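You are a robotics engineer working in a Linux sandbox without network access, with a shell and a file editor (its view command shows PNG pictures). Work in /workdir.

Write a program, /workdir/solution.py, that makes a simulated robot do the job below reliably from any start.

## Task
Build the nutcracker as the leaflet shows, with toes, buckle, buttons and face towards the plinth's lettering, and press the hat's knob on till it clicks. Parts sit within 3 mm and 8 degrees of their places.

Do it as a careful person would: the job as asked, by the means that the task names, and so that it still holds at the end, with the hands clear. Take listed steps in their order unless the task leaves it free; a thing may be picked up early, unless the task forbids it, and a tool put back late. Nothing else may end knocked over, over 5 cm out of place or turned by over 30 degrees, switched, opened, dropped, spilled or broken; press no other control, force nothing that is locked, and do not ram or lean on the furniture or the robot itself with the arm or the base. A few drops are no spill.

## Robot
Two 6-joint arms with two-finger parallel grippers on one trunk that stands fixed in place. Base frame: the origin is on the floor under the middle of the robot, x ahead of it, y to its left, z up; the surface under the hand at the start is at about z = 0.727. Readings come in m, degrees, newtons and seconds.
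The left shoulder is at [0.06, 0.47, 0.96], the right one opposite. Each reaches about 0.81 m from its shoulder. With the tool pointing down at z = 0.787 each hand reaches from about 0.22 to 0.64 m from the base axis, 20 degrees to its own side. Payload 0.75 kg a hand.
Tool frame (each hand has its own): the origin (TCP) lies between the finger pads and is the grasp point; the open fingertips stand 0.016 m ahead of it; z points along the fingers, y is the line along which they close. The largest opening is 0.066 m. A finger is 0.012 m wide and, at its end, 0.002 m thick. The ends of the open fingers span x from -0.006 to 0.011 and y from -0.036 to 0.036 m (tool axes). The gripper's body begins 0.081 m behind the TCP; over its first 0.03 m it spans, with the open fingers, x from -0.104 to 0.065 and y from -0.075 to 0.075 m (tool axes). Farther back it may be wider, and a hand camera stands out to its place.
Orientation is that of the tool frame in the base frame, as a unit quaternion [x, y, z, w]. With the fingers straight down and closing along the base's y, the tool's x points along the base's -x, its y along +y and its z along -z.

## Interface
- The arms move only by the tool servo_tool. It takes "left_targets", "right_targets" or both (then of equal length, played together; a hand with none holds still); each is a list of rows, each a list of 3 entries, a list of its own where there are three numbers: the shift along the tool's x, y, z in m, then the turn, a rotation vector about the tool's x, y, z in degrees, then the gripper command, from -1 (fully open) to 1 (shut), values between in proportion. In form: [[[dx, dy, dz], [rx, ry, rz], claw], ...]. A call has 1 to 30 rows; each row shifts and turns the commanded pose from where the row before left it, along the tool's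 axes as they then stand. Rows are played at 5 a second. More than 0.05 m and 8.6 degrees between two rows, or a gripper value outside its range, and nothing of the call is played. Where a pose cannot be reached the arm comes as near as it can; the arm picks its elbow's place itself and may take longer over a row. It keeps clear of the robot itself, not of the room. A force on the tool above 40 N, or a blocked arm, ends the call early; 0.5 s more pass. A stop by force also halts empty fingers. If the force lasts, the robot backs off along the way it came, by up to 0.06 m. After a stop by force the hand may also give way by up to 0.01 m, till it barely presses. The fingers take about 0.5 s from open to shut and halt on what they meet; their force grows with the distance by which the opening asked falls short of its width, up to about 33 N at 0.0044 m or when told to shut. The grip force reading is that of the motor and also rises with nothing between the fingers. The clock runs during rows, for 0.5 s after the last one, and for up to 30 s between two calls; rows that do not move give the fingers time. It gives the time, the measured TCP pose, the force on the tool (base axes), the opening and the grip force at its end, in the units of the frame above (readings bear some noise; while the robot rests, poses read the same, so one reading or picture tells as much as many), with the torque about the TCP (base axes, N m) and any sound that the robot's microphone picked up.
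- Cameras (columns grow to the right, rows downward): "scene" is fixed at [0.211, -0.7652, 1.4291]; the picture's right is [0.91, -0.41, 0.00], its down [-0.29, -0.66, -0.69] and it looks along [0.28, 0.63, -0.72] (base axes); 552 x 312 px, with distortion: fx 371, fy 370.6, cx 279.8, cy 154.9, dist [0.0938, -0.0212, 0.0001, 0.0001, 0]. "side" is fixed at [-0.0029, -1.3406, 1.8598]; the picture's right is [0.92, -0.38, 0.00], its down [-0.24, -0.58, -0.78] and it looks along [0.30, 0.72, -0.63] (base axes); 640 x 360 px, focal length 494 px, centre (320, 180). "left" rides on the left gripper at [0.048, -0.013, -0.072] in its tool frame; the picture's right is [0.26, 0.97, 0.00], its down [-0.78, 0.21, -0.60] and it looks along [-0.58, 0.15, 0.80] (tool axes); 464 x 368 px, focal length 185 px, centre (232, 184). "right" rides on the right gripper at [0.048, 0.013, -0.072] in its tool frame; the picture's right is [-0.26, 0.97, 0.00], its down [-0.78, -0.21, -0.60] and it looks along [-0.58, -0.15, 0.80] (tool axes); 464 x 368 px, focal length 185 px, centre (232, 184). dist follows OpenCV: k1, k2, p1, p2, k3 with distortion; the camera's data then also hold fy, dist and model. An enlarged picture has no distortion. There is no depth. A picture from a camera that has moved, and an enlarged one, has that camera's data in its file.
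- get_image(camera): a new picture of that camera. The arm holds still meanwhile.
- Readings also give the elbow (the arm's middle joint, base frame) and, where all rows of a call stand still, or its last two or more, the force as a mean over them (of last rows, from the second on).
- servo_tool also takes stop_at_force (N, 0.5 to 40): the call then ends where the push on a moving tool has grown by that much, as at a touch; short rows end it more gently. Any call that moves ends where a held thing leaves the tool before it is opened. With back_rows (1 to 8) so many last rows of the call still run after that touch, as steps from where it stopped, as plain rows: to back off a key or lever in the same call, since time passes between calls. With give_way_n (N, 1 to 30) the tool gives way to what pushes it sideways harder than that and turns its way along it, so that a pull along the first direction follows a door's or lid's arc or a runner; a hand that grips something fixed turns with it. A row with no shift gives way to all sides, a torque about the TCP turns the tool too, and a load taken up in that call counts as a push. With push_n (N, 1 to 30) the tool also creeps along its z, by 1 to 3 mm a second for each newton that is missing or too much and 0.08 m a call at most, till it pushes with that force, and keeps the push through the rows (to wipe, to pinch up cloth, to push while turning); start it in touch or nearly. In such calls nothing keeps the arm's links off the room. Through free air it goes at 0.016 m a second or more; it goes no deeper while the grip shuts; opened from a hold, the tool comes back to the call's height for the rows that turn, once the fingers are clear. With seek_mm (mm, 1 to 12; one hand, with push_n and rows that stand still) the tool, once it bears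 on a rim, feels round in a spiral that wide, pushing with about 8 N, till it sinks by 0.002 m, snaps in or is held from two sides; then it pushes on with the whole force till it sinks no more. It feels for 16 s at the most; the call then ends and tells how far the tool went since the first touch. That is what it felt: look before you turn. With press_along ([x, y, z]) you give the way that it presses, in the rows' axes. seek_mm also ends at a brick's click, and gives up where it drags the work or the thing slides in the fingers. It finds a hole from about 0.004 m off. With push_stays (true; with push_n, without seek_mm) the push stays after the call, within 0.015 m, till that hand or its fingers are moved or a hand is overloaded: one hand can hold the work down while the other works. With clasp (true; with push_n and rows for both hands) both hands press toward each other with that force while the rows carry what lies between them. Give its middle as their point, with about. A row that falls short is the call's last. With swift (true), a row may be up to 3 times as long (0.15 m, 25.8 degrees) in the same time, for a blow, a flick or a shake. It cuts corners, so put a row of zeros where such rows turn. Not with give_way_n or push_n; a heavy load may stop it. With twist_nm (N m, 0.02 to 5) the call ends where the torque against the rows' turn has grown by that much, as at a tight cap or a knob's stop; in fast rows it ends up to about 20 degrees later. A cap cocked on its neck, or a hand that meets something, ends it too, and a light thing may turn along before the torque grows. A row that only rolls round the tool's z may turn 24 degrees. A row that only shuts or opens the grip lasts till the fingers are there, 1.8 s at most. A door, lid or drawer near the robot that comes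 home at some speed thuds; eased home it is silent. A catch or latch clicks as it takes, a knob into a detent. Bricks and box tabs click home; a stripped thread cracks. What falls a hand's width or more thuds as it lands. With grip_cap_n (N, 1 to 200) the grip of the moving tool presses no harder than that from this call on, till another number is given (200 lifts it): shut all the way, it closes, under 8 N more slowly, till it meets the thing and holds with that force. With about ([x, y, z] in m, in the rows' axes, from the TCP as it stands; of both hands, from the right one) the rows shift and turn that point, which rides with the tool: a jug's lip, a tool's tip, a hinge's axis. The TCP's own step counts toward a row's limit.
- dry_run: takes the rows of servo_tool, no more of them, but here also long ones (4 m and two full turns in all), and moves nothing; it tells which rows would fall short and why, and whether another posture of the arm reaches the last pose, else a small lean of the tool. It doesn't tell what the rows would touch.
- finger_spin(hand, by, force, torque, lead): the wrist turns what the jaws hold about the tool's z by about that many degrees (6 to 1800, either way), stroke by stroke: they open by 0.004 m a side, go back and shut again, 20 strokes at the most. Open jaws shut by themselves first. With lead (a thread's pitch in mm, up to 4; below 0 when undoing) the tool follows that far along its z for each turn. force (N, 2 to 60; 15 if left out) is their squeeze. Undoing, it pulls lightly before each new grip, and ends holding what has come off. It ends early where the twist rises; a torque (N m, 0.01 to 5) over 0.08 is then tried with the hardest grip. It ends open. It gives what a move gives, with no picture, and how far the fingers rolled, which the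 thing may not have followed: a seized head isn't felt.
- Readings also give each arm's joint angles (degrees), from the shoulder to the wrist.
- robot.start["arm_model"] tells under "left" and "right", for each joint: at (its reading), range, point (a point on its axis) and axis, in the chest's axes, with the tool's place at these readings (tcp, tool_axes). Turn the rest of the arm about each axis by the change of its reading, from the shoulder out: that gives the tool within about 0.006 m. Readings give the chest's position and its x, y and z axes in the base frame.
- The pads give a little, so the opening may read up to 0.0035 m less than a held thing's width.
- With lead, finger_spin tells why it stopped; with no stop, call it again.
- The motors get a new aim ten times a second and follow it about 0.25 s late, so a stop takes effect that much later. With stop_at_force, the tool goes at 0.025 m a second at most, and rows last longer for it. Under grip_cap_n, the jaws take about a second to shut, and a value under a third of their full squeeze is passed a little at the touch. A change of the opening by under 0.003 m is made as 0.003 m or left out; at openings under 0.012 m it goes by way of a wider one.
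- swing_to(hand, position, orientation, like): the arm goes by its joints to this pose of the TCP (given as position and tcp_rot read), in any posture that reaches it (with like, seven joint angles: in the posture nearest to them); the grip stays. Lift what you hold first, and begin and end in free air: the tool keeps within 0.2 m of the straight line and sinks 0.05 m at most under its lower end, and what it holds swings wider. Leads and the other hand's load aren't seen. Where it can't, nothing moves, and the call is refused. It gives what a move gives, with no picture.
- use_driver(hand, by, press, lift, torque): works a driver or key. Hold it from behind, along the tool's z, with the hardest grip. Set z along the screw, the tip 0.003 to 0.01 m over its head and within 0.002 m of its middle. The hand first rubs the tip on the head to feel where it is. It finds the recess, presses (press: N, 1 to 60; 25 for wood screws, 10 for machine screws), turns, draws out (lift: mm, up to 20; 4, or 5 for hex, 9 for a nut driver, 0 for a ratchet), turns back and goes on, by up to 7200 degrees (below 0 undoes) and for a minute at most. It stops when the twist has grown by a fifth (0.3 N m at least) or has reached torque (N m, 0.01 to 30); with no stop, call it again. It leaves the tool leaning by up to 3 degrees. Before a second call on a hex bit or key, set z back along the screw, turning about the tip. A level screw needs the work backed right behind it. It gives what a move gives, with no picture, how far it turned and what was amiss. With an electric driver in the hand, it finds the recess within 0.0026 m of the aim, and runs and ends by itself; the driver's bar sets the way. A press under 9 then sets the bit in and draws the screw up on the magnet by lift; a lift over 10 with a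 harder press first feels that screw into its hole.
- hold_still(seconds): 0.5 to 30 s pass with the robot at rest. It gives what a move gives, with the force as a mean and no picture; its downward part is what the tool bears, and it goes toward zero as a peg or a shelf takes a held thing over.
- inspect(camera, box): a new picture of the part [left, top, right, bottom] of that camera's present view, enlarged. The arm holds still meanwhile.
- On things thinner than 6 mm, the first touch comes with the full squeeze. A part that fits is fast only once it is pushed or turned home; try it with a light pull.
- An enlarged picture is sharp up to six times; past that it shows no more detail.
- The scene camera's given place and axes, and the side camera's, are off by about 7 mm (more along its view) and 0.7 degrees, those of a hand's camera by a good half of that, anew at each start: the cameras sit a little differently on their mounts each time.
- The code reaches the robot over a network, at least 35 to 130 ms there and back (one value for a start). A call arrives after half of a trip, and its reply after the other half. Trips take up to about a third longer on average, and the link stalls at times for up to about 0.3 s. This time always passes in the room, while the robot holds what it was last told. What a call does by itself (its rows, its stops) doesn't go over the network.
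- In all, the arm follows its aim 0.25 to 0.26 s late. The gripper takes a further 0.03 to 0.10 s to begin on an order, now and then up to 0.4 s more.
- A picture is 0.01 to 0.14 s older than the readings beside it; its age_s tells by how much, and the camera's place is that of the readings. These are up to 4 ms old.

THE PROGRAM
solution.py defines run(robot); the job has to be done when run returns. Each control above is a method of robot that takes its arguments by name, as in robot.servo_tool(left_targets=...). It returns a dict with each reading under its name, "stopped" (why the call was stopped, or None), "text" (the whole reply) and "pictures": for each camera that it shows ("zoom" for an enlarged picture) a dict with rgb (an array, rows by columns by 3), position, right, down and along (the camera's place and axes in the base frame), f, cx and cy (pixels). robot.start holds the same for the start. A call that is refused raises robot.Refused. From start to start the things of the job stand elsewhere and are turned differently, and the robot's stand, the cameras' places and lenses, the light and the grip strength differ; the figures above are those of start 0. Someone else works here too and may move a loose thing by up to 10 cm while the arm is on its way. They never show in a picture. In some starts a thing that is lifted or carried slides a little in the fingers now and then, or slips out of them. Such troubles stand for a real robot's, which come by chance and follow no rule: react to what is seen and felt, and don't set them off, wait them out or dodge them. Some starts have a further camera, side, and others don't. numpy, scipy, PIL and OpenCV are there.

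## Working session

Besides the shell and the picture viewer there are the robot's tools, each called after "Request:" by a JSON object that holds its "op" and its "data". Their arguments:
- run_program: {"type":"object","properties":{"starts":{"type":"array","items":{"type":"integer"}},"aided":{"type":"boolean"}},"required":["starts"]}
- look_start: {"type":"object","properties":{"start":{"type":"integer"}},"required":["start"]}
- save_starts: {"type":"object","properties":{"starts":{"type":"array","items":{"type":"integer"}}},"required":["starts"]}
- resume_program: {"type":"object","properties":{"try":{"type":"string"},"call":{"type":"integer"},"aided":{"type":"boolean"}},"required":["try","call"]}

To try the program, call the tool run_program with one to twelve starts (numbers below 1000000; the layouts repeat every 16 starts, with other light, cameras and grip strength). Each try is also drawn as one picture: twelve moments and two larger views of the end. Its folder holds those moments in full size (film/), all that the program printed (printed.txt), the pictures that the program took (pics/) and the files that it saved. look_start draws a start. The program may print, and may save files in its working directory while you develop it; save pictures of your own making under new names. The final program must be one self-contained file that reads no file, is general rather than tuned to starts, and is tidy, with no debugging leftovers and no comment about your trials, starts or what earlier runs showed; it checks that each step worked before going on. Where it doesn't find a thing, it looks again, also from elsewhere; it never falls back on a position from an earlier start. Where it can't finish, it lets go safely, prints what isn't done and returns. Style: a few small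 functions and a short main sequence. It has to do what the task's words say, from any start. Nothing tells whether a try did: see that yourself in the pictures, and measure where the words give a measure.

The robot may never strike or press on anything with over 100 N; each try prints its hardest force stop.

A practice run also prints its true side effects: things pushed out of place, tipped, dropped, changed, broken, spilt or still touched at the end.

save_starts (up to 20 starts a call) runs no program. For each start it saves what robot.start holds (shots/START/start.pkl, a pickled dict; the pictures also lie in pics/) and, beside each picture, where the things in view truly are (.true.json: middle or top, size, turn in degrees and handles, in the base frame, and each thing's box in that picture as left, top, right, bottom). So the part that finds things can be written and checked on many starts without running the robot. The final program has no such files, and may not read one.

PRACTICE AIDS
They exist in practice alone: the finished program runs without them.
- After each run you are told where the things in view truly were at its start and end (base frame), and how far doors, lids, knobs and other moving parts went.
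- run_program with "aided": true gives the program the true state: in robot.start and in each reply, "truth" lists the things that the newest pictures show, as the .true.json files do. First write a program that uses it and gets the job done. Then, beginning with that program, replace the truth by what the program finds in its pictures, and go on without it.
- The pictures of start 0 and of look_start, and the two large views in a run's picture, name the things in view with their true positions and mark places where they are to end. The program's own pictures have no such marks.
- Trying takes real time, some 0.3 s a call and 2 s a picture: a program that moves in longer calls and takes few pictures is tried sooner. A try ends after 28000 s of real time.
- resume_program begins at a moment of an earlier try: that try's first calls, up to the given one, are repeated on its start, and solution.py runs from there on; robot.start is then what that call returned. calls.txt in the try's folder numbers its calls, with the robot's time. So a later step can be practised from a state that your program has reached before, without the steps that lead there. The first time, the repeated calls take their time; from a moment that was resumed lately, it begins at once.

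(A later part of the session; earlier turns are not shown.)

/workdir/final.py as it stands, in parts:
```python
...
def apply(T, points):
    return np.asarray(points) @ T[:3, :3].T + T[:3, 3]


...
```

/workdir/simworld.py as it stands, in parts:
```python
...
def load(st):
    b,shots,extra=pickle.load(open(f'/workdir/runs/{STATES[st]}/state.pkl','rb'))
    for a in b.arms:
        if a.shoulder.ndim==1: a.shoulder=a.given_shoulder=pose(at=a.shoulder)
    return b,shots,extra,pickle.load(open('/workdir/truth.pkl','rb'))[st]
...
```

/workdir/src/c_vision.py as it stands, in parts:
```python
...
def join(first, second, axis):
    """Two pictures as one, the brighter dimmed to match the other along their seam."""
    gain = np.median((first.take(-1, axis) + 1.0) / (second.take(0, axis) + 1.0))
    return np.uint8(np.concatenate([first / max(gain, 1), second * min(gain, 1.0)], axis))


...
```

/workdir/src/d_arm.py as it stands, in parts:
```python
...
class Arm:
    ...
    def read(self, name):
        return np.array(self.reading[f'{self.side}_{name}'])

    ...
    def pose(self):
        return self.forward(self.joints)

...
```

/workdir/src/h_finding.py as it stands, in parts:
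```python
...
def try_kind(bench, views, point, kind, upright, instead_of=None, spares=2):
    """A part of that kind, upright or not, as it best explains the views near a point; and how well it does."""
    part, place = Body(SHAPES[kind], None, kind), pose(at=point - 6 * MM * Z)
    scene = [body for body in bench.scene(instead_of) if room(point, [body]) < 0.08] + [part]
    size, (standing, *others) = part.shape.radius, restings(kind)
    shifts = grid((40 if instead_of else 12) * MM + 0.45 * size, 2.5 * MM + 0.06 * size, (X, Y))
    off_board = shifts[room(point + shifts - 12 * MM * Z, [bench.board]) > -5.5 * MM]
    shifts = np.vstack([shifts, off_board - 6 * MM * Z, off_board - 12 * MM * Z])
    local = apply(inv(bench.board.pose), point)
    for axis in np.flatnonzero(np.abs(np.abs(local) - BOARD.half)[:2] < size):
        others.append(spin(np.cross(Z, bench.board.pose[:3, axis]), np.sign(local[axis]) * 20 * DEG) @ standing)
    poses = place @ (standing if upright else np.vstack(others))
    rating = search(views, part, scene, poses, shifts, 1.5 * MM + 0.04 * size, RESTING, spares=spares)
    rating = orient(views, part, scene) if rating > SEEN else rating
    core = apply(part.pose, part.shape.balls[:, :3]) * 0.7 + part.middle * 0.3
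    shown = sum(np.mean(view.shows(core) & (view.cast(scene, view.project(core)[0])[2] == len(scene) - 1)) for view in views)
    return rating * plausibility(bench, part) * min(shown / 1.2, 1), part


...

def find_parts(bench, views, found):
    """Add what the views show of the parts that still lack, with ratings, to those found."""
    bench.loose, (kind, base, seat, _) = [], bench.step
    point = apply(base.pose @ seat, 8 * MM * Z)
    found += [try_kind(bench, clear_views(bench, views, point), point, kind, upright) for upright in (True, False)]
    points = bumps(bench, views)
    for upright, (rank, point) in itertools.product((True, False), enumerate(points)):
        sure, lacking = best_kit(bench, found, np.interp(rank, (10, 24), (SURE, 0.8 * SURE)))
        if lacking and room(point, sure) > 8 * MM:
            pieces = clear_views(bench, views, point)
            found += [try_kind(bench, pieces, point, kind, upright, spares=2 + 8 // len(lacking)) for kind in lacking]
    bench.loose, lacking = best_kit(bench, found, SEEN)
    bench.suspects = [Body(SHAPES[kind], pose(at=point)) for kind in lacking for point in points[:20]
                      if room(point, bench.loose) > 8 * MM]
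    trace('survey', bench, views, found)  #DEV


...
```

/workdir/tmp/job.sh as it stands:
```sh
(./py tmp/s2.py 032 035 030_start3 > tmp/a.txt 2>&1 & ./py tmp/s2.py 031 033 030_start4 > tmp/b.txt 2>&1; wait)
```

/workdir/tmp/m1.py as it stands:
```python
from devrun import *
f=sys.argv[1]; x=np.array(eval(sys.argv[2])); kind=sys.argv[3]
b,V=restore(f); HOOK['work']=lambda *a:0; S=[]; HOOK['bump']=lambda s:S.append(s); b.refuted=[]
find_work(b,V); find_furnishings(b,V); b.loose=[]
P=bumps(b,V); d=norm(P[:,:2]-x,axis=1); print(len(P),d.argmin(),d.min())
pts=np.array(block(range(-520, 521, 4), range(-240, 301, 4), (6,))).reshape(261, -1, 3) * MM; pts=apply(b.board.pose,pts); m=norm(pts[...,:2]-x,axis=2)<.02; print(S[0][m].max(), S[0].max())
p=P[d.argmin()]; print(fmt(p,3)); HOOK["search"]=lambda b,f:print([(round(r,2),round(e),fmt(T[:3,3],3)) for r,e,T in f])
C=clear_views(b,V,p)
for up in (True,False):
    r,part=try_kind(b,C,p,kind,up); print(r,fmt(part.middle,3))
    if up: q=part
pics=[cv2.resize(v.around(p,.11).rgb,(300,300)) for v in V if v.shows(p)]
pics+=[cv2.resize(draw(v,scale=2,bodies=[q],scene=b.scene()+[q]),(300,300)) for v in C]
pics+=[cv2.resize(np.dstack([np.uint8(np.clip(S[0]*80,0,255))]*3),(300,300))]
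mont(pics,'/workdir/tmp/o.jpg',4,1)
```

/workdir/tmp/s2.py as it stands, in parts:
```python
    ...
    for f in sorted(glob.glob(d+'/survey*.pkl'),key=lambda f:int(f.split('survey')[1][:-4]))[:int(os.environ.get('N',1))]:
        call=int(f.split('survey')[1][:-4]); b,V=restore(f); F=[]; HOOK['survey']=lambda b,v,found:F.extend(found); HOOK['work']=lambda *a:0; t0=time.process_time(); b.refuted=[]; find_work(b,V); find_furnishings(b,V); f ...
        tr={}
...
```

```bash
cd /workdir && sed -i 's/try_kind(b,C,p,kind,up)/try_kind(b,C,p,kind,up,spares=10)/; s/round(r,2),round(e)/round(float(r),2)/' tmp/m1.py && ./py tmp/m1.py runs/036_start210/survey116.pkl 0.358,0.208 leg | cut -c1-500;  ./py tmp/m1.py runs/036_start210/survey451.pkl 0.383,0.232 leg | cut -c1-500
```

```text
45 12 0.011795107683875374
3.3072828816848427 4.228194963903173
[0.349 0.201 0.742]
[(0.17, '[0.342 0.196 0.734]'), (0.18, '[0.340 0.215 0.735]'), (0.18, '[0.340 0.213 0.738]'), (0.18, '[0.341 0.189 0.735]'), (0.18, '[0.342 0.190 0.734]'), (0.15, '[0.343 0.214 0.728]'), (0.16, '[0.358 0.203 0.735]'), (0.33, '[0.363 0.208 0.736]'), (0.19, '[0.346 0.229 0.734]'), (0.21, '[0.339 0.205 0.723]'), (0.19, '[0.341 0.189 0.733]'), (0.15, '[0.358 0.197 0.737]')]
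[(0.37, '[0.363 0.208 0.736]'), (0.37, '[0.363 0.208 0.736]'), (0.34, '[0.363 0.208 0.736]'), (0.33, '[0.363 0.208 0.736]')]
0.36638296517225966 [0.363 0.207 0.756]
[(0.16, '[0.332 0.204 0.749]'), (0.2, '[0.329 0.205 0.747]'), (0.17, '[0.368 0.213 0.748]'), (0.12, '[0.330 0.240 0.749]'), (0.16, '[0.342 0.202 0.749]'), (0.11, '[0.313 0.204 0.747]'), (0.15, '[0.331 0.193 0.747]'), (0.13, '[0.365 0.220 0.749]'), (0.12, '[0.354 0.208 0.748]'), (0.11, '[0.350 0.211 0.747]'), (0.17, '[0.364 0.210 0.742]'), (0.14, '[0.370 0.196 0.747]'), (0.11, '[0.313 0.197 0.748]'), (0.15, '[0.330 0.199 0.749]'), (0.13, '[0.367 0.212 0.748]')]
0.19860005914101614 [0.349 0.209 0.748]
45 14 0.021490332153010175
3.149587453776223 4.125053921647124
[0.370 0.215 0.742]
[(0.1, '[0.369 0.214 0.737]'), (0.18, '[0.385 0.236 0.737]'), (0.15, '[0.381 0.222 0.739]'), (0.23, '[0.388 0.228 0.733]'), (0.13, '[0.394 0.198 0.737]'), (0.16, '[0.345 0.225 0.734]'), (0.14, '[0.377 0.216 0.736]'), (0.12, '[0.384 0.189 0.734]'), (0.14, '[0.347 0.233 0.736]'), (0.11, '[0.393 0.217 0.738]'), (0.1, '[0.354 0.230 0.737]'), (0.13, '[0.377 0.231 0.732]')]
0.1627170567039197 [0.385 0.230 0.753]
[(0.12, '[0.354 0.212 0.743]'), (0.5, '[0.397 0.246 0.749]'), (0.49, '[0.375 0.214 0.746]'), (0.5, '[0.397 0.246 0.748]'), (0.14, '[0.376 0.231 0.747]'), (0.45, '[0.397 0.246 0.749]'), (0.45, '[0.375 0.213 0.746]'), (0.18, '[0.369 0.223 0.740]'), (0.1, '[0.332 0.231 0.745]'), (0.12, '[0.375 0.224 0.753]'), (0.09, '[0.372 0.217 0.747]'), (0.2, '[0.370 0.222 0.743]'), (0.12, '[0.401 0.185 0.748]'), (0.12, '[0.377 0.242 0.746]'), (0.13, '[0.337 0.220 0.744]')]
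[(0.49, '[0.397 0.246 0.749]'), (0.49, '[0.375 0.214 0.746]'), (0.49, '[0.397 0.246 0.749]'), (0.41, '[0.374 0.211 0.742]'), (0.44, '[0.375 0.214 0.746]')]
0.4937956735496761 [0.386 0.230 0.747]
```

```bash
cd /workdir && cat > tmp/e.py <<'E'
import sys; sys.path.insert(0,'tmp'); from ed import ed
ed('h', "spares=2 + 8 // len(lacking))", "spares=spares)",
 "def find_parts(bench, views, found):", "def find_parts(bench, views, found, spares):",
 "        find_parts(bench, views, found)\n", "        find_parts(bench, views, found, 12 if again else 2)\n")
ed('tmp/s2.py', "find_parts(b,V,[])", "find_parts(b,V,[],int(os.environ.get('S',2)))")
E
./py tmp/e.py; sleep 420; tail -n +21 tmp/s2a.txt; cat src/g_calibration.py; cat tmp/dry.py | head -30
```

```text
036_start206 118 head50 | false drum21 leg16 head15 cpu96
036_start207 117 head60 drum41 | false drum24 knob23 knob19 cpu65
036_start210 116 boot40 leg37 MISS:leg[0.36 0.21]best0.20 arm43 head41 drum38 | false leg24 leg24 leg22 cpu129
036_start210 451 leg36 head40 drum40 | false leg20 leg19 leg17 cpu101
036_start211 117 head62 drum43 | false boot13 boot12 boot12 cpu57


# ---------------------------------------------------------------- calibrating the arms on the plinth

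Fix = collections.namedtuple('Fix', 'shot eye weight')


def green_patches(view, height):
    """Poses of the plinth that would explain the green patches in a view."""
    red, green, blue = np.log(view.smooth + 40.0).transpose(2, 0, 1)
    mask = cv2.morphologyEx(np.uint8(green - np.maximum(red, blue) > 0.08), cv2.MORPH_OPEN, np.ones((3, 3)))
    for contour in cv2.findContours(mask, cv2.RETR_EXTERNAL, cv2.CHAIN_APPROX_SIMPLE)[0]:
        rays, eye = view.rays(contour[:, 0]), view.eye.pose[:3, 3]
        ground = eye + rays * (height + 20 * MM - eye[2]) / np.minimum(rays[:, 2:], -0.01)
        middle, sides, angle = cv2.minAreaRect(ground[:, :2].astype(np.float32))
        if 0.07 < min(sides) < 0.2 and 0.12 < max(sides) < 0.25:
            yield from (pose(Z * (angle + turn) * DEG, (*middle, height)) for turn in range(0, 360, 90))


def fixes_in(bench, views):
    """Where the cameras were in the plinth's frame, for those of the views that show the plinth."""
    for view in views:
        probe, shot = Body(PLINTH, bench.plinth.pose), view.eye
        guesses = [probe.pose, *green_patches(view, probe.pose[2, 3])]
        seen = search([view], probe, [probe], guesses, grid(20 * MM, 4 * MM), 4 * MM, spread(20, 4))
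        if seen > 0.35 and view.shows(probe.corners[:8]).sum() > 4:
            outlines, covariance = fit([view], [probe], [probe], {shot: (shot.pose, spread(15, 3))}, 2 * MM)
            trace('fix', seen, support(outlines, probe))  #DEV
            if support(outlines, probe) > 0.6:
                yield Fix(shot, inv(probe.pose) @ shot.pose, np.linalg.cholesky(inv(covariance + inv(BY_JOINTS))).T)


def adjust(bench, fixes):
    """Find the plinth's pose and the errors of the arms that explain the fixes; gives the fixes that agree."""
    if not fixes:
        raise Trouble('the plinth was not found')
    fixes = sorted(fixes, key=lambda fix: fix.shot.arm.side)
    plinth = fixes[-1].shot.expected @ inv(fixes[-1].eye)
    plinth = pose(Z * np.arctan2(plinth[1, 0], plinth[0, 0]), plinth[:3, 3])
    start = [(arm.offsets, arm.mount, arm.shoulder) for arm in bench.arms]

    def misses(change):
        bench.plinth.pose, doubts, found = moved(plinth, np.r_[change[:3], 0, 0, change[3]]), [], []
        for arm, (offsets, mount, shoulder), own in zip(bench.arms, start, change[4:].reshape(2, 3, 6)):
            arm.offsets, arm.mount, arm.shoulder = offsets + own[0], moved(mount, own[1]), moved(shoulder, own[2])
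            doubts += [arm.offsets / DEG / (0.7, 0.5, 0.5, 3, 2, 3),
                       offset(arm.likely_mount[0], arm.mount) @ np.sqrt(arm.likely_mount[1]),
                       offset(arm.given_shoulder, arm.shoulder) @ np.sqrt(spread(3, 0.3))]
            if its := [(fix.shot.motors, fix.eye, fix.weight) for fix in fixes if fix.shot.arm is arm]:
                motors, eyes, weights = map(np.array, zip(*its))
                errors = offset(arm.forward(motors + arm.offsets) @ arm.mount, bench.plinth.pose @ eyes)
                found += list((weights @ errors[..., None])[..., 0])
        return np.concatenate(found + doubts)

    best = least_squares(misses, np.zeros(40), loss='soft_l1', f_scale=2, x_scale=0.01, max_nfev=20)
    worst = np.abs(misses(best.x)).reshape(-1, 6).max(1)[:len(fixes)]
    trace('adjust', worst)  #DEV
    return fixes if worst.max() < 7 else adjust(bench, [fix for fix, miss in zip(fixes, worst) if miss < worst.max()])


def measure_mount(arm, views):
    """Measure where a camera sits on its hand from how it sees the fingers."""
    eye, hands = Body(None, arm.mount), {view: jaws(pose(), view.eye.width) for view in views if view.eye.arm is arm}
    eye.pose = pose(at=-sum(next(sweep([view.through(eye)], hand[:2], hand, grid(10 * MM, MM), MM))[0]
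                            for view, hand in hands.items()) / len(hands)) @ eye.pose
    for reach in np.array([2, 0.8, 0.4]) * MM:
        outlines = [outline for view, hand in hands.items()
                    for outline in outlines_of([view.through(eye)], hand[:2], hand, reach)]
        solve(outlines, {eye: (arm.mount, spread(3, 0.4))}, reach * np.geomspace(1, 0.3, 5))
    arm.likely_mount = eye.pose, spread(0.15, 0.15, 0.3, 0.15, 0.15, 0.1)


def circle_plinth(bench, arm):
    """Close views of the plinth from postures that differ as much as can be."""
    bench.travel(bench.other(arm), PARK)
    arm.opening, done = OPEN, list(TOUR)
    postures = viewpoints(arm, bench.plinth.corners, (0.22, 0.34), bench.obstacles(arm))
    for _ in postures[:10]:
        done.append(max(postures, key=lambda joints: norm((joints - done) * [2, 2, 2, 1, 1, 0.5], axis=1).min()))
        bench.travel(arm, done[-1])
        yield bench.shoot(arm).close_up(bench.plinth.corners)


def calibrate(bench):
    """Learn how the arms truly stand from the plinth, anew if that was moved meanwhile; gives views of the table."""
    for _ in range(3):
        views = bench.tour()
        fixes = adjust(bench, list(fixes_in(bench, views)))
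        for arm in bench.arms[::-1]:
            wanted = 9 - sum(fix.shot.arm is arm for fix in fixes)
            fixes += itertools.islice(fixes_in(bench, circle_plinth(bench, arm)), wanted)
            measure_mount(arm, views)
        fixes = adjust(bench, fixes)
        trace('calibrated', bench, 0, fixes)  #DEV
        if min(sum(fix.shot.arm is arm for fix in fixes) for arm in bench.arms) > 6:
            for view in views:
                view.eye.pose = view.eye.expected
            return views
    raise Trouble('the plinth was not seen well enough')
"""picture-free dry run: dry.py [-v] [-j jitter] starts"""
import dev
from simworld import *
class Dry:
    class Refused(Exception): pass
    def __init__(s,b): s.b=b; s.t=0; s.n=0
    def reply(s,a,T,w=None):
        r=dict(a.reading); r.update({f'{a.side}_position':T[:3,3],f'{a.side}_tcp_rot':Rotation.from_matrix(T[:3,:3]).as_quat(),'stopped':None,'heard':'snap','time':s.t}); s.n+=1
        if w is not None: r[f'{a.side}_grip_width']=w
        return r
    def servo_tool(s,**k):
        (key,rows),=k.items(); a=s.b.arms[key[0]=='r']; T=pose(Rotation.from_quat(a.read('tcp_rot')).as_matrix(),a.read('position')); Q=[]
        for d,r,c in rows:
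            assert norm(d)<.05 and norm(r)<8.6,(d,r); T=T@pose(np.array(r)*DEG,d); Q.append(a.motors(T))
        Q=np.array(Q); s.low=min(getattr(s,'low',9),slack(Q).min()); s.t+=len(rows)*.2+.6
        return s.reply(a,T,2*WAISTS[a.held.name][0][2]*MM if a.held else (1-c)/2*OPEN)
    def swing_to(s,hand,position,orientation,like): s.t+=.9; return s.reply(s.b.arms[hand[0]=='r'],pose(Rotation.from_quat(orientation).as_matrix(),position))
def stub():
    dev.search=lambda views,body,scene,poses,*a,**k:(setattr(body,'pose',poses[0]),.6)[1]; dev.fit=lambda *a:([],None); Shot.close_up=lambda s,*a:s.frame; dev.DRAG=np.zeros(6); dev.countersink=lambda b,v,l:hash(l.pose[:3,2].round(1).tobytes())%7; dev.face_merits=lambda *a:np.eye(360)[0]; dev.orient=lambda *a:.6
    for h in 'votes ring observe step settle grip press SITS reading'.split(): HOOK[h]=lambda *a:0
    HOOK['plan']=lambda *a:print(style(*a)+('' if a[-1] else '>'),end=' ',flush=True) if VERB or a[1]>6 or not a[-1] else 0
def world(st,jit=0,seed=0):
    b,views,tr=cal(st); L,pl,bo=from_truth(tr); C=b.board.pose@inv(bo.pose); rng=np.random.default_rng(seed)
    for q in L:
        p=min([p for p in b.loose if p.name==q.name],key=lambda p:norm(p.middle-q.middle))
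        if q.pose[2,2]>.99: p.pose=C@q.pose
    if jit:
        D=moved(b.plinth.pose,np.r_[rng.normal(0,.004,2),0,0,0,rng.normal(0,.01)])@inv(b.plinth.pose)
        for p in b.loose+[b.plinth,b.board]: p.pose=D@p.pose
        for p in b.loose:
```

```bash
cd /workdir && sleep 100; tail -n +26 tmp/s2a.txt; pgrep -fa s2.py; timeout 400 ./py tmp/dry.py 0 18 2>&1 | cut -c1-400; cat solution.py
```

```text
036_start213 240 head55 | false knob19 arm18 skirt17 cpu86
036_start213 1574 MISS:drum[0.53 0.59]best0.00 | false drum11 drum11 drum9 cpu35
0 L0: knob:R100s(13.4)> | t1528 n718 low6 cpu57
18 L2: other 0.211 0.6
other 0.6 0.6
chest:R30(5.6)> drum:L20(4.4)> | t1470 n728 low0 cpu54
import sys; sys.path.insert(0,'/workdir')
from devrun import run
```

Request:
{"op": "run_program", "data": {"starts": [217,218,219,220,224,225,229,230], "aided": true}}

```text
start 217: the program ran to its end; ended at 2047 s after 1150 calls; force stops 0; side effects: none; picture: runs/037_start217/film.png
truly, at the start (base frame, m): green plinth middle [0.422, 0.022, 0.802], turned -82.0 degrees; black boot middle [0.555, 0.034, 0.761], turned -135.0 degrees; white leg middle [0.401, 0.171, 0.76], turned -82.0 degrees; black boot middle [0.295, 0.148, 0.761], turned 4.0 degrees; white leg middle [0.311, 0.204, 0.76], turned 138.0 degrees; belted coat skirt middle [0.289, 0.028, 0.757], turned 4.0 degrees; red chest middle [0.559, -0.171, 0.773], turned 85.0 degrees; red arm middle [0.358, -0.363, 0.767], turned -61.0 degrees; red arm middle [0.442, -0.377, 0.767], turned -113.0 degrees; painted head middle [0.462, -0.149, 0.766], turned -41.0 degrees; tall black hat middle [0.373, -0.153, 0.764], turned 72.0 degrees; blue drum middle [0.469, 0.356, 0.758], turned 19.0 degrees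; gold hat knob middle [0.363, -0.097, 0.748], turned 121.0 degrees; grey project board middle [0.422, 0.022, 0.734], turned -82.0 degrees; nutcracker leaflet middle [0.766, -0.111, 0.86], turned -86.0 degrees
truly, at the end (base frame, m): green plinth middle [0.422, 0.021, 0.802], turned -82.0 degrees; black boot middle [0.423, 0.036, 0.79], turned -84.0 degrees; white leg middle [0.431, 0.037, 0.831], turned -31.0 degrees; black boot middle [0.427, 0.008, 0.79], turned -84.0 degrees; white leg middle [0.434, 0.009, 0.831], turned -22.0 degrees; belted coat skirt middle [0.433, 0.023, 0.869], turned -81.0 degrees; red chest middle [0.433, 0.023, 0.909], turned -82.0 degrees; red arm middle [0.427, 0.061, 0.907], turned -82.0 degrees; red arm middle [0.438, -0.016, 0.907], turned -5.0 degrees; painted head middle [0.43, 0.023, 0.956], turned -82.0 degrees; tall black hat middle [0.433, 0.023, 0.997], turned 131.0 degrees; blue drum middle [0.405, -0.036, 0.78], turned -43.0 degrees; gold hat knob middle [0.433, 0.023, 1.025], turned -90.0 degrees

start 218: the program ran to its end; ended at 2399 s after 1312 calls; force stops 0; side effects: none; picture: runs/037_start218/film.png
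truly, at the start (base frame, m): green plinth middle [0.511, -0.048, 0.795], turned -38.0 degrees; black boot middle [0.353, -0.055, 0.754], turned -8.0 degrees; white leg middle [0.485, 0.097, 0.753], turned 111.0 degrees; black boot middle [0.299, 0.238, 0.754], turned -120.0 degrees; white leg middle [0.344, -0.141, 0.753], turned 113.0 degrees; belted coat skirt middle [0.564, 0.139, 0.75], turned -58.0 degrees; red chest middle [0.592, -0.218, 0.766], turned -82.0 degrees; red arm middle [0.572, -0.395, 0.76], turned 72.0 degrees; red arm middle [0.461, -0.331, 0.764], turned -82.0 degrees; painted head middle [0.47, -0.237, 0.759], turned 111.0 degrees; tall black hat middle [0.383, -0.282, 0.757], turned 45.0 degrees; blue drum middle [0.412, 0.215, 0.751], turned -73.0 degrees; gold hat knob middle [0.543, -0.19, 0.741], turned 77.0 degrees; grey project board middle [0.478, -0.041, 0.727], turned -82.0 degrees
truly, at the end (base frame, m): green plinth middle [0.513, -0.047, 0.795], turned -38.0 degrees; black boot middle [0.504, -0.037, 0.784], turned -32.0 degrees; white leg middle [0.508, -0.03, 0.825], turned 145.0 degrees; black boot middle [0.525, -0.054, 0.784], turned -36.0 degrees; white leg middle [0.53, -0.048, 0.825], turned 154.0 degrees; belted coat skirt middle [0.519, -0.039, 0.862], turned -37.0 degrees; red chest middle [0.519, -0.039, 0.902], turned -36.0 degrees; red arm middle [0.55, -0.061, 0.9], turned 53.0 degrees; red arm middle [0.487, -0.016, 0.9], turned -118.0 degrees; painted head middle [0.517, -0.041, 0.949], turned -35.0 degrees; tall black hat middle [0.519, -0.038, 0.99], turned 100.0 degrees; blue drum middle [0.541, -0.101, 0.773], turned 118.0 degrees; gold hat knob middle [0.519, -0.038, 1.018], turned 173.0 degrees

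start 219: the program ran to its end; ended at 2310 s after 1269 calls; force stops 0; side effects: none; picture: runs/037_start219/film.png
truly, at the start (base frame, m): green plinth middle [0.428, 0.029, 0.812], turned -64.0 degrees; black boot middle [0.565, 0.058, 0.77], turned 171.0 degrees; white leg middle [0.453, 0.174, 0.769], turned -153.0 degrees; black boot middle [0.333, 0.171, 0.77], turned 143.0 degrees; white leg middle [0.552, 0.148, 0.769], turned 80.0 degrees; belted coat skirt middle [0.586, 0.292, 0.767], turned 108.0 degrees; red chest middle [0.596, -0.079, 0.783], turned -6.0 degrees; red arm middle [0.385, -0.327, 0.776], turned 11.0 degrees; red arm middle [0.529, -0.341, 0.776], turned 9.0 degrees; painted head middle [0.572, -0.191, 0.775], turned -4.0 degrees; tall black hat middle [0.435, -0.162, 0.774], turned -123.0 degrees; blue drum middle [0.423, 0.322, 0.767], turned -100.0 degrees; gold hat knob middle [0.316, -0.033, 0.757], turned 6.0 degrees; grey project board middle [0.445, 0.035, 0.743], turned -88.0 degrees
truly, at the end (base frame, m): green plinth middle [0.431, 0.027, 0.812], turned -64.0 degrees; black boot middle [0.427, 0.041, 0.8], turned -64.0 degrees; white leg middle [0.433, 0.044, 0.841], turned -112.0 degrees; black boot middle [0.439, 0.015, 0.8], turned -65.0 degrees; white leg middle [0.446, 0.018, 0.841], turned 46.0 degrees; belted coat skirt middle [0.44, 0.031, 0.878], turned -64.0 degrees; red chest middle [0.44, 0.031, 0.918], turned -64.0 degrees; red arm middle [0.422, 0.066, 0.917], turned 106.0 degrees; red arm middle [0.457, -0.003, 0.917], turned 97.0 degrees; painted head middle [0.437, 0.03, 0.966], turned -63.0 degrees; tall black hat middle [0.44, 0.031, 1.006], turned -56.0 degrees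; blue drum middle [0.432, -0.033, 0.789], turned -35.0 degrees; gold hat knob middle [0.44, 0.032, 1.035], turned -41.0 degrees

start 220: the program ran to its end; ended at 1967 s after 1087 calls; force stops 0; side effects: none; picture: runs/037_start220/film.png
truly, at the start (base frame, m): green plinth middle [0.476, 0.001, 0.814], turned -100.0 degrees; black boot middle [0.393, 0.318, 0.773], turned 60.0 degrees; white leg middle [0.501, 0.149, 0.772], turned -100.0 degrees; black boot middle [0.599, 0.166, 0.773], turned -5.0 degrees; white leg middle [0.406, 0.241, 0.772], turned 158.0 degrees; belted coat skirt middle [0.358, 0.137, 0.769], turned 65.0 degrees; red chest middle [0.549, -0.211, 0.785], turned 174.0 degrees; red arm middle [0.547, -0.38, 0.779], turned 140.0 degrees; red arm middle [0.349, -0.344, 0.779], turned -86.0 degrees; painted head middle [0.595, -0.113, 0.778], turned 81.0 degrees; tall black hat middle [0.307, -0.099, 0.776], turned -91.0 degrees; blue drum middle [0.521, 0.324, 0.77], turned 156.0 degrees; gold hat knob middle [0.445, -0.193, 0.76], turned 151.0 degrees; grey project board middle [0.476, 0.001, 0.746], turned -100.0 degrees
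truly, at the end (base frame, m): green plinth middle [0.478, 0.0, 0.814], turned -99.0 degrees; black boot middle [0.478, -0.015, 0.803], turned -98.0 degrees; white leg middle [0.49, 0.012, 0.844], turned -84.0 degrees; black boot middle [0.482, 0.013, 0.803], turned -96.0 degrees; white leg middle [0.485, -0.015, 0.844], turned 29.0 degrees; belted coat skirt middle [0.488, -0.002, 0.881], turned -99.0 degrees; red chest middle [0.488, -0.001, 0.921], turned -99.0 degrees; red arm middle [0.482, -0.04, 0.92], turned -120.0 degrees; red arm middle [0.494, 0.037, 0.92], turned -114.0 degrees; painted head middle [0.485, -0.001, 0.969], turned -99.0 degrees; tall black hat middle [0.488, -0.001, 1.009], turned -160.0 degrees; blue drum middle [0.444, -0.05, 0.792], turned -162.0 degrees; gold hat knob middle [0.488, -0.001, 1.037], turned -159.0 degrees

start 224: the program ran to its end; ended at 1992 s after 1111 calls; force stops 0; side effects: none; picture: runs/037_start224/film.png
truly, at the start (base frame, m): green plinth middle [0.448, -0.062, 0.798], turned -98.0 degrees; black boot middle [0.615, 0.224, 0.757], turned 9.0 degrees; white leg middle [0.469, 0.086, 0.756], turned -98.0 degrees; black boot middle [0.516, 0.076, 0.757], turned -3.0 degrees; white leg middle [0.333, 0.151, 0.756], turned -113.0 degrees; belted coat skirt middle [0.622, 0.148, 0.753], turned -21.0 degrees; red chest middle [0.542, -0.226, 0.769], turned -164.0 degrees; red arm middle [0.252, -0.418, 0.763], turned -154.0 degrees; red arm middle [0.582, -0.322, 0.763], turned 20.0 degrees; painted head middle [0.396, -0.197, 0.762], turned 39.0 degrees; tall black hat middle [0.308, -0.144, 0.76], turned 136.0 degrees; blue drum middle [0.554, 0.251, 0.754], turned -44.0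 degrees; gold hat knob middle [0.355, -0.054, 0.744], turned -75.0 degrees; grey project board middle [0.448, -0.062, 0.73], turned -98.0 degrees; nutcracker leaflet middle [0.788, -0.233, 0.856], turned -81.0 degrees
truly, at the end (base frame, m): green plinth middle [0.451, -0.065, 0.798], turned -98.0 degrees; black boot middle [0.452, -0.079, 0.786], turned -97.0 degrees; white leg middle [0.463, -0.052, 0.827], turned -173.0 degrees; black boot middle [0.456, -0.052, 0.786], turned -96.0 degrees; white leg middle [0.459, -0.08, 0.827], turned -102.0 degrees; belted coat skirt middle [0.461, -0.066, 0.865], turned -99.0 degrees; red chest middle [0.461, -0.066, 0.905], turned -99.0 degrees; red arm middle [0.456, -0.104, 0.903], turned 26.0 degrees; red arm middle [0.467, -0.027, 0.903], turned 13.0 degrees; painted head middle [0.458, -0.065, 0.952], turned -99.0 degrees; tall black hat middle [0.461, -0.066, 0.993], turned 47.0 degrees; blue drum middle [0.419, -0.116, 0.776], turned -23.0 degrees; gold hat knob middle [0.461, -0.066, 1.021], turned -99.0 degrees

start 225: the program ran to its end; ended at 2150 s after 1232 calls; force stops 0; side effects: none; picture: runs/037_start225/film.png
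truly, at the start (base frame, m): green plinth middle [0.377, 0.173, 0.809], turned -173.0 degrees; black boot middle [0.285, 0.336, 0.767], turned -72.0 degrees; white leg middle [0.404, 0.291, 0.766], turned -84.0 degrees; black boot middle [0.556, 0.219, 0.767], turned -38.0 degrees; white leg middle [0.261, 0.254, 0.766], turned -129.0 degrees; belted coat skirt middle [0.516, 0.292, 0.764], turned -60.0 degrees; red chest middle [0.562, -0.027, 0.78], turned 83.0 degrees; red arm middle [0.502, -0.191, 0.773], turned -121.0 degrees; red arm middle [0.427, -0.246, 0.773], turned -158.0 degrees; painted head middle [0.419, -0.066, 0.772], turned 93.0 degrees; tall black hat middle [0.312, 0.028, 0.771], turned -48.0 degrees; blue drum middle [0.442, 0.501, 0.752], turned 103.0 degrees; gold hat knob middle [0.542, 0.118, 0.754], turned 167.0 degrees; grey project board middle [0.418, 0.142, 0.74], turned -84.0 degrees; nutcracker leaflet middle [0.74, -0.046, 0.867], turned -88.0 degrees; red napkin middle [0.693, 0.563, 0.748], its own corners [[0.723, 0.599, 0.735], [0.791, 0.533, 0.739], [0.687, 0.42, 0.735], [0.596, 0.674, 0.736]], 38% lying open
truly, at the end (base frame, m): green plinth middle [0.378, 0.17, 0.809], turned -173.0 degrees; black boot middle [0.365, 0.166, 0.797], turned -173.0 degrees; white leg middle [0.393, 0.162, 0.838], turned 82.0 degrees; black boot middle [0.392, 0.169, 0.797], turned -173.0 degrees; white leg middle [0.365, 0.159, 0.838], turned 136.0 degrees; belted coat skirt middle [0.379, 0.16, 0.875], turned -174.0 degrees; red chest middle [0.379, 0.161, 0.915], turned -174.0 degrees; red arm middle [0.417, 0.164, 0.914], turned -15.0 degrees; red arm middle [0.34, 0.157, 0.914], turned -51.0 degrees; painted head middle [0.379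, 0.164, 0.963], turned -175.0 degrees; tall black hat middle [0.379, 0.161, 1.004], turned -66.0 degrees; blue drum middle [0.32, 0.189, 0.786], turned -81.0 degrees; gold hat knob middle [0.379, 0.161, 1.032], turned 145.0 degrees

start 229: the program ran to its end; ended at 2339 s after 1342 calls; force stops 0; side effects: none; picture: runs/037_start229/film.png
truly, at the start (base frame, m): green plinth middle [0.471, -0.029, 0.809], turned -122.0 degrees; black boot middle [0.589, 0.09, 0.767], turned -115.0 degrees; white leg middle [0.513, 0.115, 0.766], turned -36.0 degrees; black boot middle [0.408, 0.124, 0.767], turned -178.0 degrees; white leg middle [0.481, 0.321, 0.745], turned -126.0 degrees; belted coat skirt middle [0.692, 0.092, 0.764], turned 11.0 degrees; red chest middle [0.437, -0.191, 0.78], turned -122.0 degrees; red arm middle [0.26, -0.345, 0.773], turned -152.0 degrees; red arm middle [0.391, -0.39, 0.773], turned 71.0 degrees; painted head middle [0.573, -0.252, 0.753], turned 62.0 degrees; tall black hat middle [0.284, -0.103, 0.771], turned -167.0 degrees; blue drum middle [0.662, 0.28, 0.75], turned -36.0 degrees; gold hat knob middle [0.361, -0.025, 0.754], turned 43.0 degrees; grey project board middle [0.471, -0.029, 0.74], turned -122.0 degrees; nutcracker leaflet middle [0.733, -0.276, 0.867], turned -109.0 degrees
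truly, at the end (base frame, m): green plinth middle [0.474, -0.029, 0.809], turned -122.0 degrees; black boot middle [0.484, -0.018, 0.797], turned -122.0 degrees; white leg middle [0.49, -0.022, 0.838], turned -40.0 degrees; black boot middle [0.469, -0.042, 0.797], turned -124.0 degrees; white leg middle [0.476, -0.046, 0.838], turned 22.0 degrees; belted coat skirt middle [0.483, -0.034, 0.875], turned -122.0 degrees; red chest middle [0.483, -0.034, 0.915], turned -123.0 degrees; red arm middle [0.462, -0.066, 0.914], turned 87.0 degrees; red arm middle [0.505, -0.002, 0.914], turned 167.0 degrees; painted head middle [0.481, -0.032, 0.963], turned -123.0 degrees; tall black hat middle [0.484, -0.034, 1.003], turned 100.0 degrees; blue drum middle [0.424, -0.063, 0.786], turned -10.0 degrees; gold hat knob middle [0.484, -0.034, 1.032], turned -167.0 degrees

start 230: the program ran to its end; ended at 1917 s after 1119 calls; force stops 0; side effects: none; picture: runs/037_start230/film.png
truly, at the start (base frame, m): green plinth middle [0.433, -0.021, 0.814], turned -93.0 degrees; black boot middle [0.345, -0.159, 0.773], turned 76.0 degrees; white leg middle [0.441, 0.129, 0.772], turned -93.0 degrees; black boot middle [0.626, 0.167, 0.751], turned 80.0 degrees; white leg middle [0.332, 0.213, 0.772], turned -145.0 degrees; belted coat skirt middle [0.526, 0.161, 0.769], turned -103.0 degrees; red chest middle [0.533, -0.195, 0.785], turned -102.0 degrees; red arm middle [0.299, -0.353, 0.779], turned 119.0 degrees; red arm middle [0.344, -0.402, 0.779], turned 24.0 degrees; painted head middle [0.291, 0.021, 0.778], turned -18.0 degrees; tall black hat middle [0.309, -0.089, 0.776], turned 121.0 degrees; blue drum middle [0.566, 0.293, 0.77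], turned 98.0 degrees; gold hat knob middle [0.48, -0.198, 0.76], turned -51.0 degrees; grey project board middle [0.433, -0.021, 0.746], turned -93.0 degrees
truly, at the end (base frame, m): green plinth middle [0.436, -0.021, 0.814], turned -93.0 degrees; black boot middle [0.439, -0.007, 0.803], turned -93.0 degrees; white leg middle [0.446, -0.007, 0.844], turned -57.0 degrees; black boot middle [0.437, -0.035, 0.803], turned -93.0 degrees; white leg middle [0.445, -0.036, 0.844], turned 83.0 degrees; belted coat skirt middle [0.446, -0.021, 0.881], turned -93.0 degrees; red chest middle [0.446, -0.021, 0.921], turned -93.0 degrees; red arm middle [0.448, 0.017, 0.92], turned -134.0 degrees; red arm middle [0.444, -0.06, 0.92], turned 150.0 degrees; painted head middle [0.443, -0.021, 0.969], turned -93.0 degrees; tall black hat middle [0.446, -0.021, 1.009], turned 48.0 degrees; blue drum middle [0.408, -0.075, 0.792], turned 134.0 degrees; gold hat knob middle [0.446, -0.021, 1.037], turned -162.0 degrees
```

```bash
cd /workdir; ./py tmp/audit.py 037; grep -h VERDICT runs/037*/log.txt; grep SITS runs/037_start218/log.txt | head -4
```

```text
217 | lag 6 ; OK ; c1147
218 | 10s:boot62/75(1mm8d) ; SITS boot [0.3 -0.0 0.4 3.7] ; chest:settle[0.6 0.5 1.3] ; Trouble: the head is not in the fingers. ; lag 9 ; lag 6 ; OK ; c1309
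219 | 2r:boot26(2mm1d) ; 6r:boot32(1mm0d) ; SITS boot [-0.0 0.1 0.2 6.6] ; boot:tries2 ; chest:settle[0.2 0.6 1.5] ; 76e:knob0(19mm17d) ; Trouble: the knob is not where it was seen. ; OK ; c1266
220 | boot:stir4 ; leg:stir2 ; OK ; c1084
224 | OK ; c1108
225 | SITS boot [0.2 -0.1 0.2 6.6] ; boot:tries2 ; chest:settle[ 1.5 -0.6  2.2] ; arm:settle[-0.1 -0.  -0.8] ; knob:settle[-0.  -0.1  0.7] ; OK ; c1229
229 | 7s:boot50/75(2mm8d) ; SITS boot [0.3 -0.1 0.3 5.7] ; 13s:boot56/63(18mm1d) ; boot:stir4 ; boot:tries2 ; 18r:boot41(1mm8d) ; 19r:boot42(0mm7d) ; votes [0.36 -0.11] ; leg:stir4 ; 42r:skirt32(1mm3d) ; skirt:grip0.023/0.0109 ; 43h:skirt32(1mm43d) ; arm:stir2 ; head:R90f(6.7)>head:R40f(3.2)>head:R30(0.6) ; OK ; c1339
230 | boot:L110fs(9.2)>boot:L40fs(5.0)>boot:R40(1.2) ; 83r:drum30(1mm1d) ; OK ; c1116
VERDICT OK bo1/-2 bo1/-2 le1 le1 sk2/+1 ch2/+0 ar1 ar1 he2/+0 ha1 kn1 dr1
VERDICT OK bo1/+6 bo1/+2 le1 le1 sk1/+1 ch0/+2 ar2 ar2 he1/+3 ha1 kn1 dr1
VERDICT OK bo1/+0 bo1/-1 le1 le1 sk1/+0 ch1/+0 ar1 ar1 he1/+1 ha1 kn1 dr1
VERDICT OK bo1/+3 bo1/+1 le1 le1 sk1/+0 ch1/+0 ar0 ar0 he0/+0 ha1 kn1 dr1
VERDICT OK bo1/+2 bo1/+1 le1 le1 sk1/-1 ch1/-1 ar1 ar1 he1/-1 ha1 kn0 dr1
VERDICT OK bo1/+0 bo1/+0 le1 le1 sk1/-1 ch1/-1 ar1 ar2 he1/-2 ha1 kn1 dr1
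VERDICT OK bo1/+0 bo1/-2 le1 le1 sk1/+0 ch1/-1 ar2 ar2 he1/-1 ha2 kn2 dr1
VERDICT OK bo1/+0 bo1/+0 le1 le1 sk1/+0 ch1/+0 ar0 ar1 he0/+0 ha1 kn1 dr1
SITS boot [0.3 -0.0 0.4 3.7]
SITS boot [-0.2 0.2 0.2 1.5]
SITS leg [0.1 -0.2 0.1 0.1]
SITS leg [0.2 0.2 0.1 0.1]
```

```bash
cd /workdir && cat > tmp/b1.py <<'E'
from devrun import *
import re
for d in sorted(sum((glob.glob(f'runs/{a}*') for a in sys.argv[1:]),[])):
    if not os.path.exists(d+'/lag.pkl'): continue
    _,TR=pickle.load(open(d+'/lag.pkl','rb')); L=open(d+'/log.txt').read(); steps={int(k):int(c) for k,c in re.findall(r'== (\d+) \w+ call (\d+)',L)}
    H=[[],[]]
    for o,c,T in TR:
        P=[t for t in T or [] if 'plinth' in t['name']]
        if not P: continue
        P=P[0]; F=pose(Z*P['yaw']*DEG,P['centre'])
        for t in T:
            if 'boot' in t['name'] and abs(t['centre'][2]-P['centre'][2]+.012)<.003:
                k=int(apply(inv(F),t['centre'])[0]>0); s=max([s for s in steps if steps[s]<c],default=0); y=round((t['yaw']-P['yaw']+180)%360-180)
                if c>=steps.get(k+1,1e9)-1 and (not H[k] or abs(H[k][-1][1]-y)>1): H[k].append((s,y))
    print(d[-3:],*[' '.join(f'{s}:{y:+d}' for s,y in h)+' |' for h in H],end='   ')
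E
./py tmp/b1.py 031 032 033 035 036 037
```

```text
131 0:+0 | 1:+0 |   133 0:+0 1:+7 1:+0 | 1:+2 |   134 0:-1 | 1:+0 |   136 0:+2 2:-2 10:+0 | 1:+3 2:+1 |   137 0:+1 | 1:+0 |   141 0:+0 | 1:-4 |   142 0:+0 | 1:+0 |   143 0:+1 | 1:+1 |   144 0:+4 | 1:+0 |   145 0:+0 | 1:+2 |   146 0:-1 | 1:+0 |   148 0:+0 | 1:-1 |   151 0:+1 | 1:+1 7:-1 |   154 0:+1 | 1:+0 |   155 0:+0 | 1:+0 |   156 0:+2 | 1:+0 |   161 0:+0 | 1:+1 |   165 0:+3 1:+7 1:+3 | 1:+0 |   166 0:+0 | 1:+1 7:+3 |   168 0:+0 | 1:+2 6:+0 |   169 0:-1 | 1:+0 |   173 0:+0 | 1:+2 |   174 0:+0 | 1:+0 |   175 0:+0 | 1:+0 |   178 0:-1 | 1:+0 |   193 0:+1 3:+3 | 1:+0 |   196 0:-1 | 1:+0 |   198 0:+0 | 1:+0 |   199 0:+1 | 1:+0 |   201 0:+0 | 1:-1 |   202 0:+0 | 1:+1 |   203 0:+0 | 1:+0 |   204 0:+1 | 1:+0 |   205 0:+0 | 1:-1 |   206 0:+0 | 1:-1 |   207 0:-1 | 1:-1 |   210 0:+1 | 1:+0 |   211 0:-1 4:+1 | 1:+0 |   213 0:+0 | 1:-1 |   216 0:+1 | 1:+0 |   217 0:-2 | 1:+0 4:-2 |   218 0:+5 | 1:+1 |   219 0:+0 | 1:-1 |   220 0:+4 | 1:+1 |   224 0:+2 | 1:+1 |   225 0:+0 | 1:+0 |   229 0:+0 | 1:-3 |   230 0:+0 | 1:+0 |   
```

```bash
cd /workdir && cat > tmp/b2.py <<'E'
from devrun import *
import re
for d in ['runs/031_start133','runs/033_start165']:
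    _,TR=pickle.load(open(d+'/lag.pkl','rb')); L=open(d+'/log.txt').read(); steps={int(k):int(c) for k,c in re.findall(r'== (\d+) \w+ call (\d+)',L)}; last=0
    for o,c,T in TR:
        if steps[1]-3<=c<=steps[2]:
            s=[(t['name'][-4:],round(t['centre'][2],3),t['yaw']) for t in T if t['name'][-4:] in('inth','boot')]
            if s!=last: print(o,c,s); last=s
    print('\n'.join(l[:110] for l in L[L.index('== 1 '):L.index('== 2 ')].split('\n') if l[:1] in 'opST'))
E
./py tmp/b2.py
```

```text
7 198 [('inth', 0.801, -122.0), ('boot', 0.76, -115.0), ('boot', 0.79, -122.0)]
11 236 [('inth', 0.801, -122.0), ('boot', 0.791, -115.0), ('boot', 0.79, -122.0)]
12 254 [('inth', 0.801, -122.0), ('boot', 0.76, -160.0), ('boot', 0.79, -122.0)]
15 290 [('inth', 0.801, -122.0), ('boot', 0.905, -121.0), ('boot', 0.79, -122.0)]
16 297 [('inth', 0.801, -122.0), ('boot', 0.894, -122.0), ('boot', 0.79, -122.0)]
17 339 [('inth', 0.801, -122.0), ('boot', 0.79, -120.0), ('boot', 0.79, -122.0)]
obs8 examine boot:0.65 [-0.3 -1.3 0.1 -0.4 0.0 -1.0] alt [0.56]
plan boot:L40f(3.8) rest
obs9 resting boot:0.49 [-0.3 1.3 0.9 -0.3 -0.1 -0.6] 
obs10 resting boot:0.48 [-0.2 -1.2 0.3 -1.8 0.5 -2.7] 
obs11 held boot:0.50 [0.5 1.2 0.4 1.8 -0.8 3.3] 
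other 0.464 0.43
other 0.464 0.156
obs12 examine boot:0.46 [-1.0 -0.7 -1.0 0.6 -0.0 -0.6] alt [0.64]
plan boot:R20(0.8) home
obs13 resting boot:0.36 [0.9 0.6 -0.2 0.1 -0.5 0.4] 
obs14 resting boot:0.45 [0.0 -0.2 0.2 0.0 -0.1 -0.0] 
obs15 sight boot:0.62 [0.1 0.2 -0.1 -0.3 -0.0 0.5] plinth:0.44 [-0.4 -0.2 0.1 -0.2 0.0 0.1] 
obs16 sight boot:0.64 [0.0 0.0 -0.1 -0.1 0.1 -0.0] plinth:0.46 [0.2 -0.1 -0.0 0.1 -0.2 0.0] 
other 0.491 0.026
other 0.491 0.085
obs17 examine boot:0.49 [-0.3 0.3 0.1 0.3 -0.3 1.5] alt [0.59]
obs18 sight boot:0.45 [0.6 -0.1 0.5 -0.2 0.3 -0.0] plinth:0.74 [1.2 1.1 0.6 0.1 0.0 0.1] 
SITS boot [-0.1 -0.1 0.3 1.9]

7 201 [('inth', 0.796, -123.0), ('boot', 0.755, -115.0), ('boot', 0.785, -120.0)]
11 240 [('inth', 0.796, -123.0), ('boot', 0.785, -116.0), ('boot', 0.785, -120.0)]
12 260 [('inth', 0.796, -123.0), ('boot', 0.755, -158.0), ('boot', 0.785, -120.0)]
15 297 [('inth', 0.796, -123.0), ('boot', 0.898, -122.0), ('boot', 0.785, -120.0)]
16 303 [('inth', 0.796, -123.0), ('boot', 0.887, -122.0), ('boot', 0.785, -120.0)]
17 337 [('inth', 0.796, -123.0), ('boot', 0.785, -116.0), ('boot', 0.785, -120.0)]
21 379 [('inth', 0.796, -122.0), ('boot', 0.9, -122.0), ('boot', 0.785, -120.0)]
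22 385 [('inth', 0.796, -122.0), ('boot', 0.889, -122.0), ('boot', 0.785, -120.0)]
23 433 [('inth', 0.796, -123.0), ('boot', 0.785, -131.0), ('boot', 0.785, -120.0)]
27 478 [('inth', 0.796, -122.0), ('boot', 0.901, -125.0), ('boot', 0.785, -120.0)]
28 485 [('inth', 0.796, -122.0), ('boot', 0.889, -122.0), ('boot', 0.785, -120.0)]
29 523 [('inth', 0.796, -122.0), ('boot', 0.785, -122.0), ('boot', 0.785, -119.0)]
obs8 examine boot:0.78 [0.2 -1.0 -0.1 -0.6 0.2 -0.2] alt [0.50]
plan boot:L40f(3.9) rest
obs9 resting boot:0.44 [-0.3 0.4 0.6 -0.6 -0.5 -0.3] 
obs10 resting boot:0.26 [-0.8 -1.4 0.4 -1.5 1.0 -3.8] 
obs11 held boot:0.27 [-0.1 1.0 0.0 0.2 -0.4 -1.1] 
obs12 examine boot:0.62 [1.7 1.1 -1.3 -0.1 -0.2 1.4] alt [0.50]
plan boot:R20(0.9) home
obs13 resting boot:0.58 [0.0 -0.0 0.4 0.2 -0.3 0.4] 
obs14 resting boot:0.61 [-0.3 -0.1 -0.0 -0.0 0.0 -0.0] 
obs15 sight boot:0.65 [0.2 -0.3 -0.2 -0.4 0.2 0.0] plinth:0.57 [-0.5 -0.1 -0.3 -0.0 0.1 0.1] 
obs16 sight boot:0.64 [0.0 -0.1 0.0 -0.1 -0.1 -0.2] plinth:0.60 [0.1 0.2 0.0 0.0 0.1 -0.1] 
obs17 examine boot:0.58 [-0.1 0.3 0.2 -0.7 -0.3 7.5] alt [0.54]
obs18 sight boot:0.51 [0.1 -0.1 0.5 -0.2 -0.0 -0.3] plinth:0.59 [-0.0 1.0 0.6 0.2 0.0 0.0] 
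SITS boot [0.1 0.3 0.3 6.7]
plan boot:R20(1.0) home
obs19 resting boot:0.41 [-0.8 -1.5 0.7 0.5 0.0 -0.4] 
obs20 resting boot:0.50 [0.2 0.3 -0.4 -0.0 -0.1 -0.3] 
obs21 sight boot:0.65 [0.5 0.3 -0.4 -0.1 -0.0 0.4] plinth:0.59 [0.4 -1.2 -0.5 -0.2 0.0 0.1] 
obs22 sight boot:0.66 [-0.0 0.0 -0.0 0.1 0.1 0.1] plinth:0.59 [-0.1 0.0 0.1 -0.0 0.1 0.0] 
other 0.444 0.029
other 0.444 0.022
obs23 examine boot:0.44 [0.3 -0.0 -0.0 -0.3 -0.1 -9.3] alt [0.56]
obs24 sight boot:0.35 [-0.5 0.6 0.3 0.1 0.5 -0.1] plinth:0.58 [0.9 1.9 0.7 -0.0 -0.2 -0.3] 
SITS boot [-0.6 -0.1 0.3 8.9]
plan boot:R20(1.0) home
obs25 resting boot:0.42 [-0.2 -1.1 0.2 0.4 -0.4 -0.1] 
obs26 resting boot:0.47 [-0.3 0.3 -0.5 -0.0 0.3 -0.1] 
obs27 sight boot:0.60 [-0.1 -0.7 -0.7 -0.5 0.1 -2.1] plinth:0.59 [0.7 -1.2 -0.5 -0.1 0.1 0.3] 
obs28 sight boot:0.65 [0.1 -0.2 0.1 -0.1 -0.3 -0.0] plinth:0.62 [-0.1 0.2 -0.0 0.1 -0.0 0.1] 
obs29 examine boot:0.54 [-0.3 -0.6 0.7 -0.2 -0.1 1.5] alt [0.55]
obs30 sight boot:0.44 [0.1 0.8 0.1 0.2 0.0 -0.1] plinth:0.54 [0.7 1.3 0.5 0.2 -0.1 -0.0] 
SITS boot [-0.2 0.0 0.1 1.3]
```

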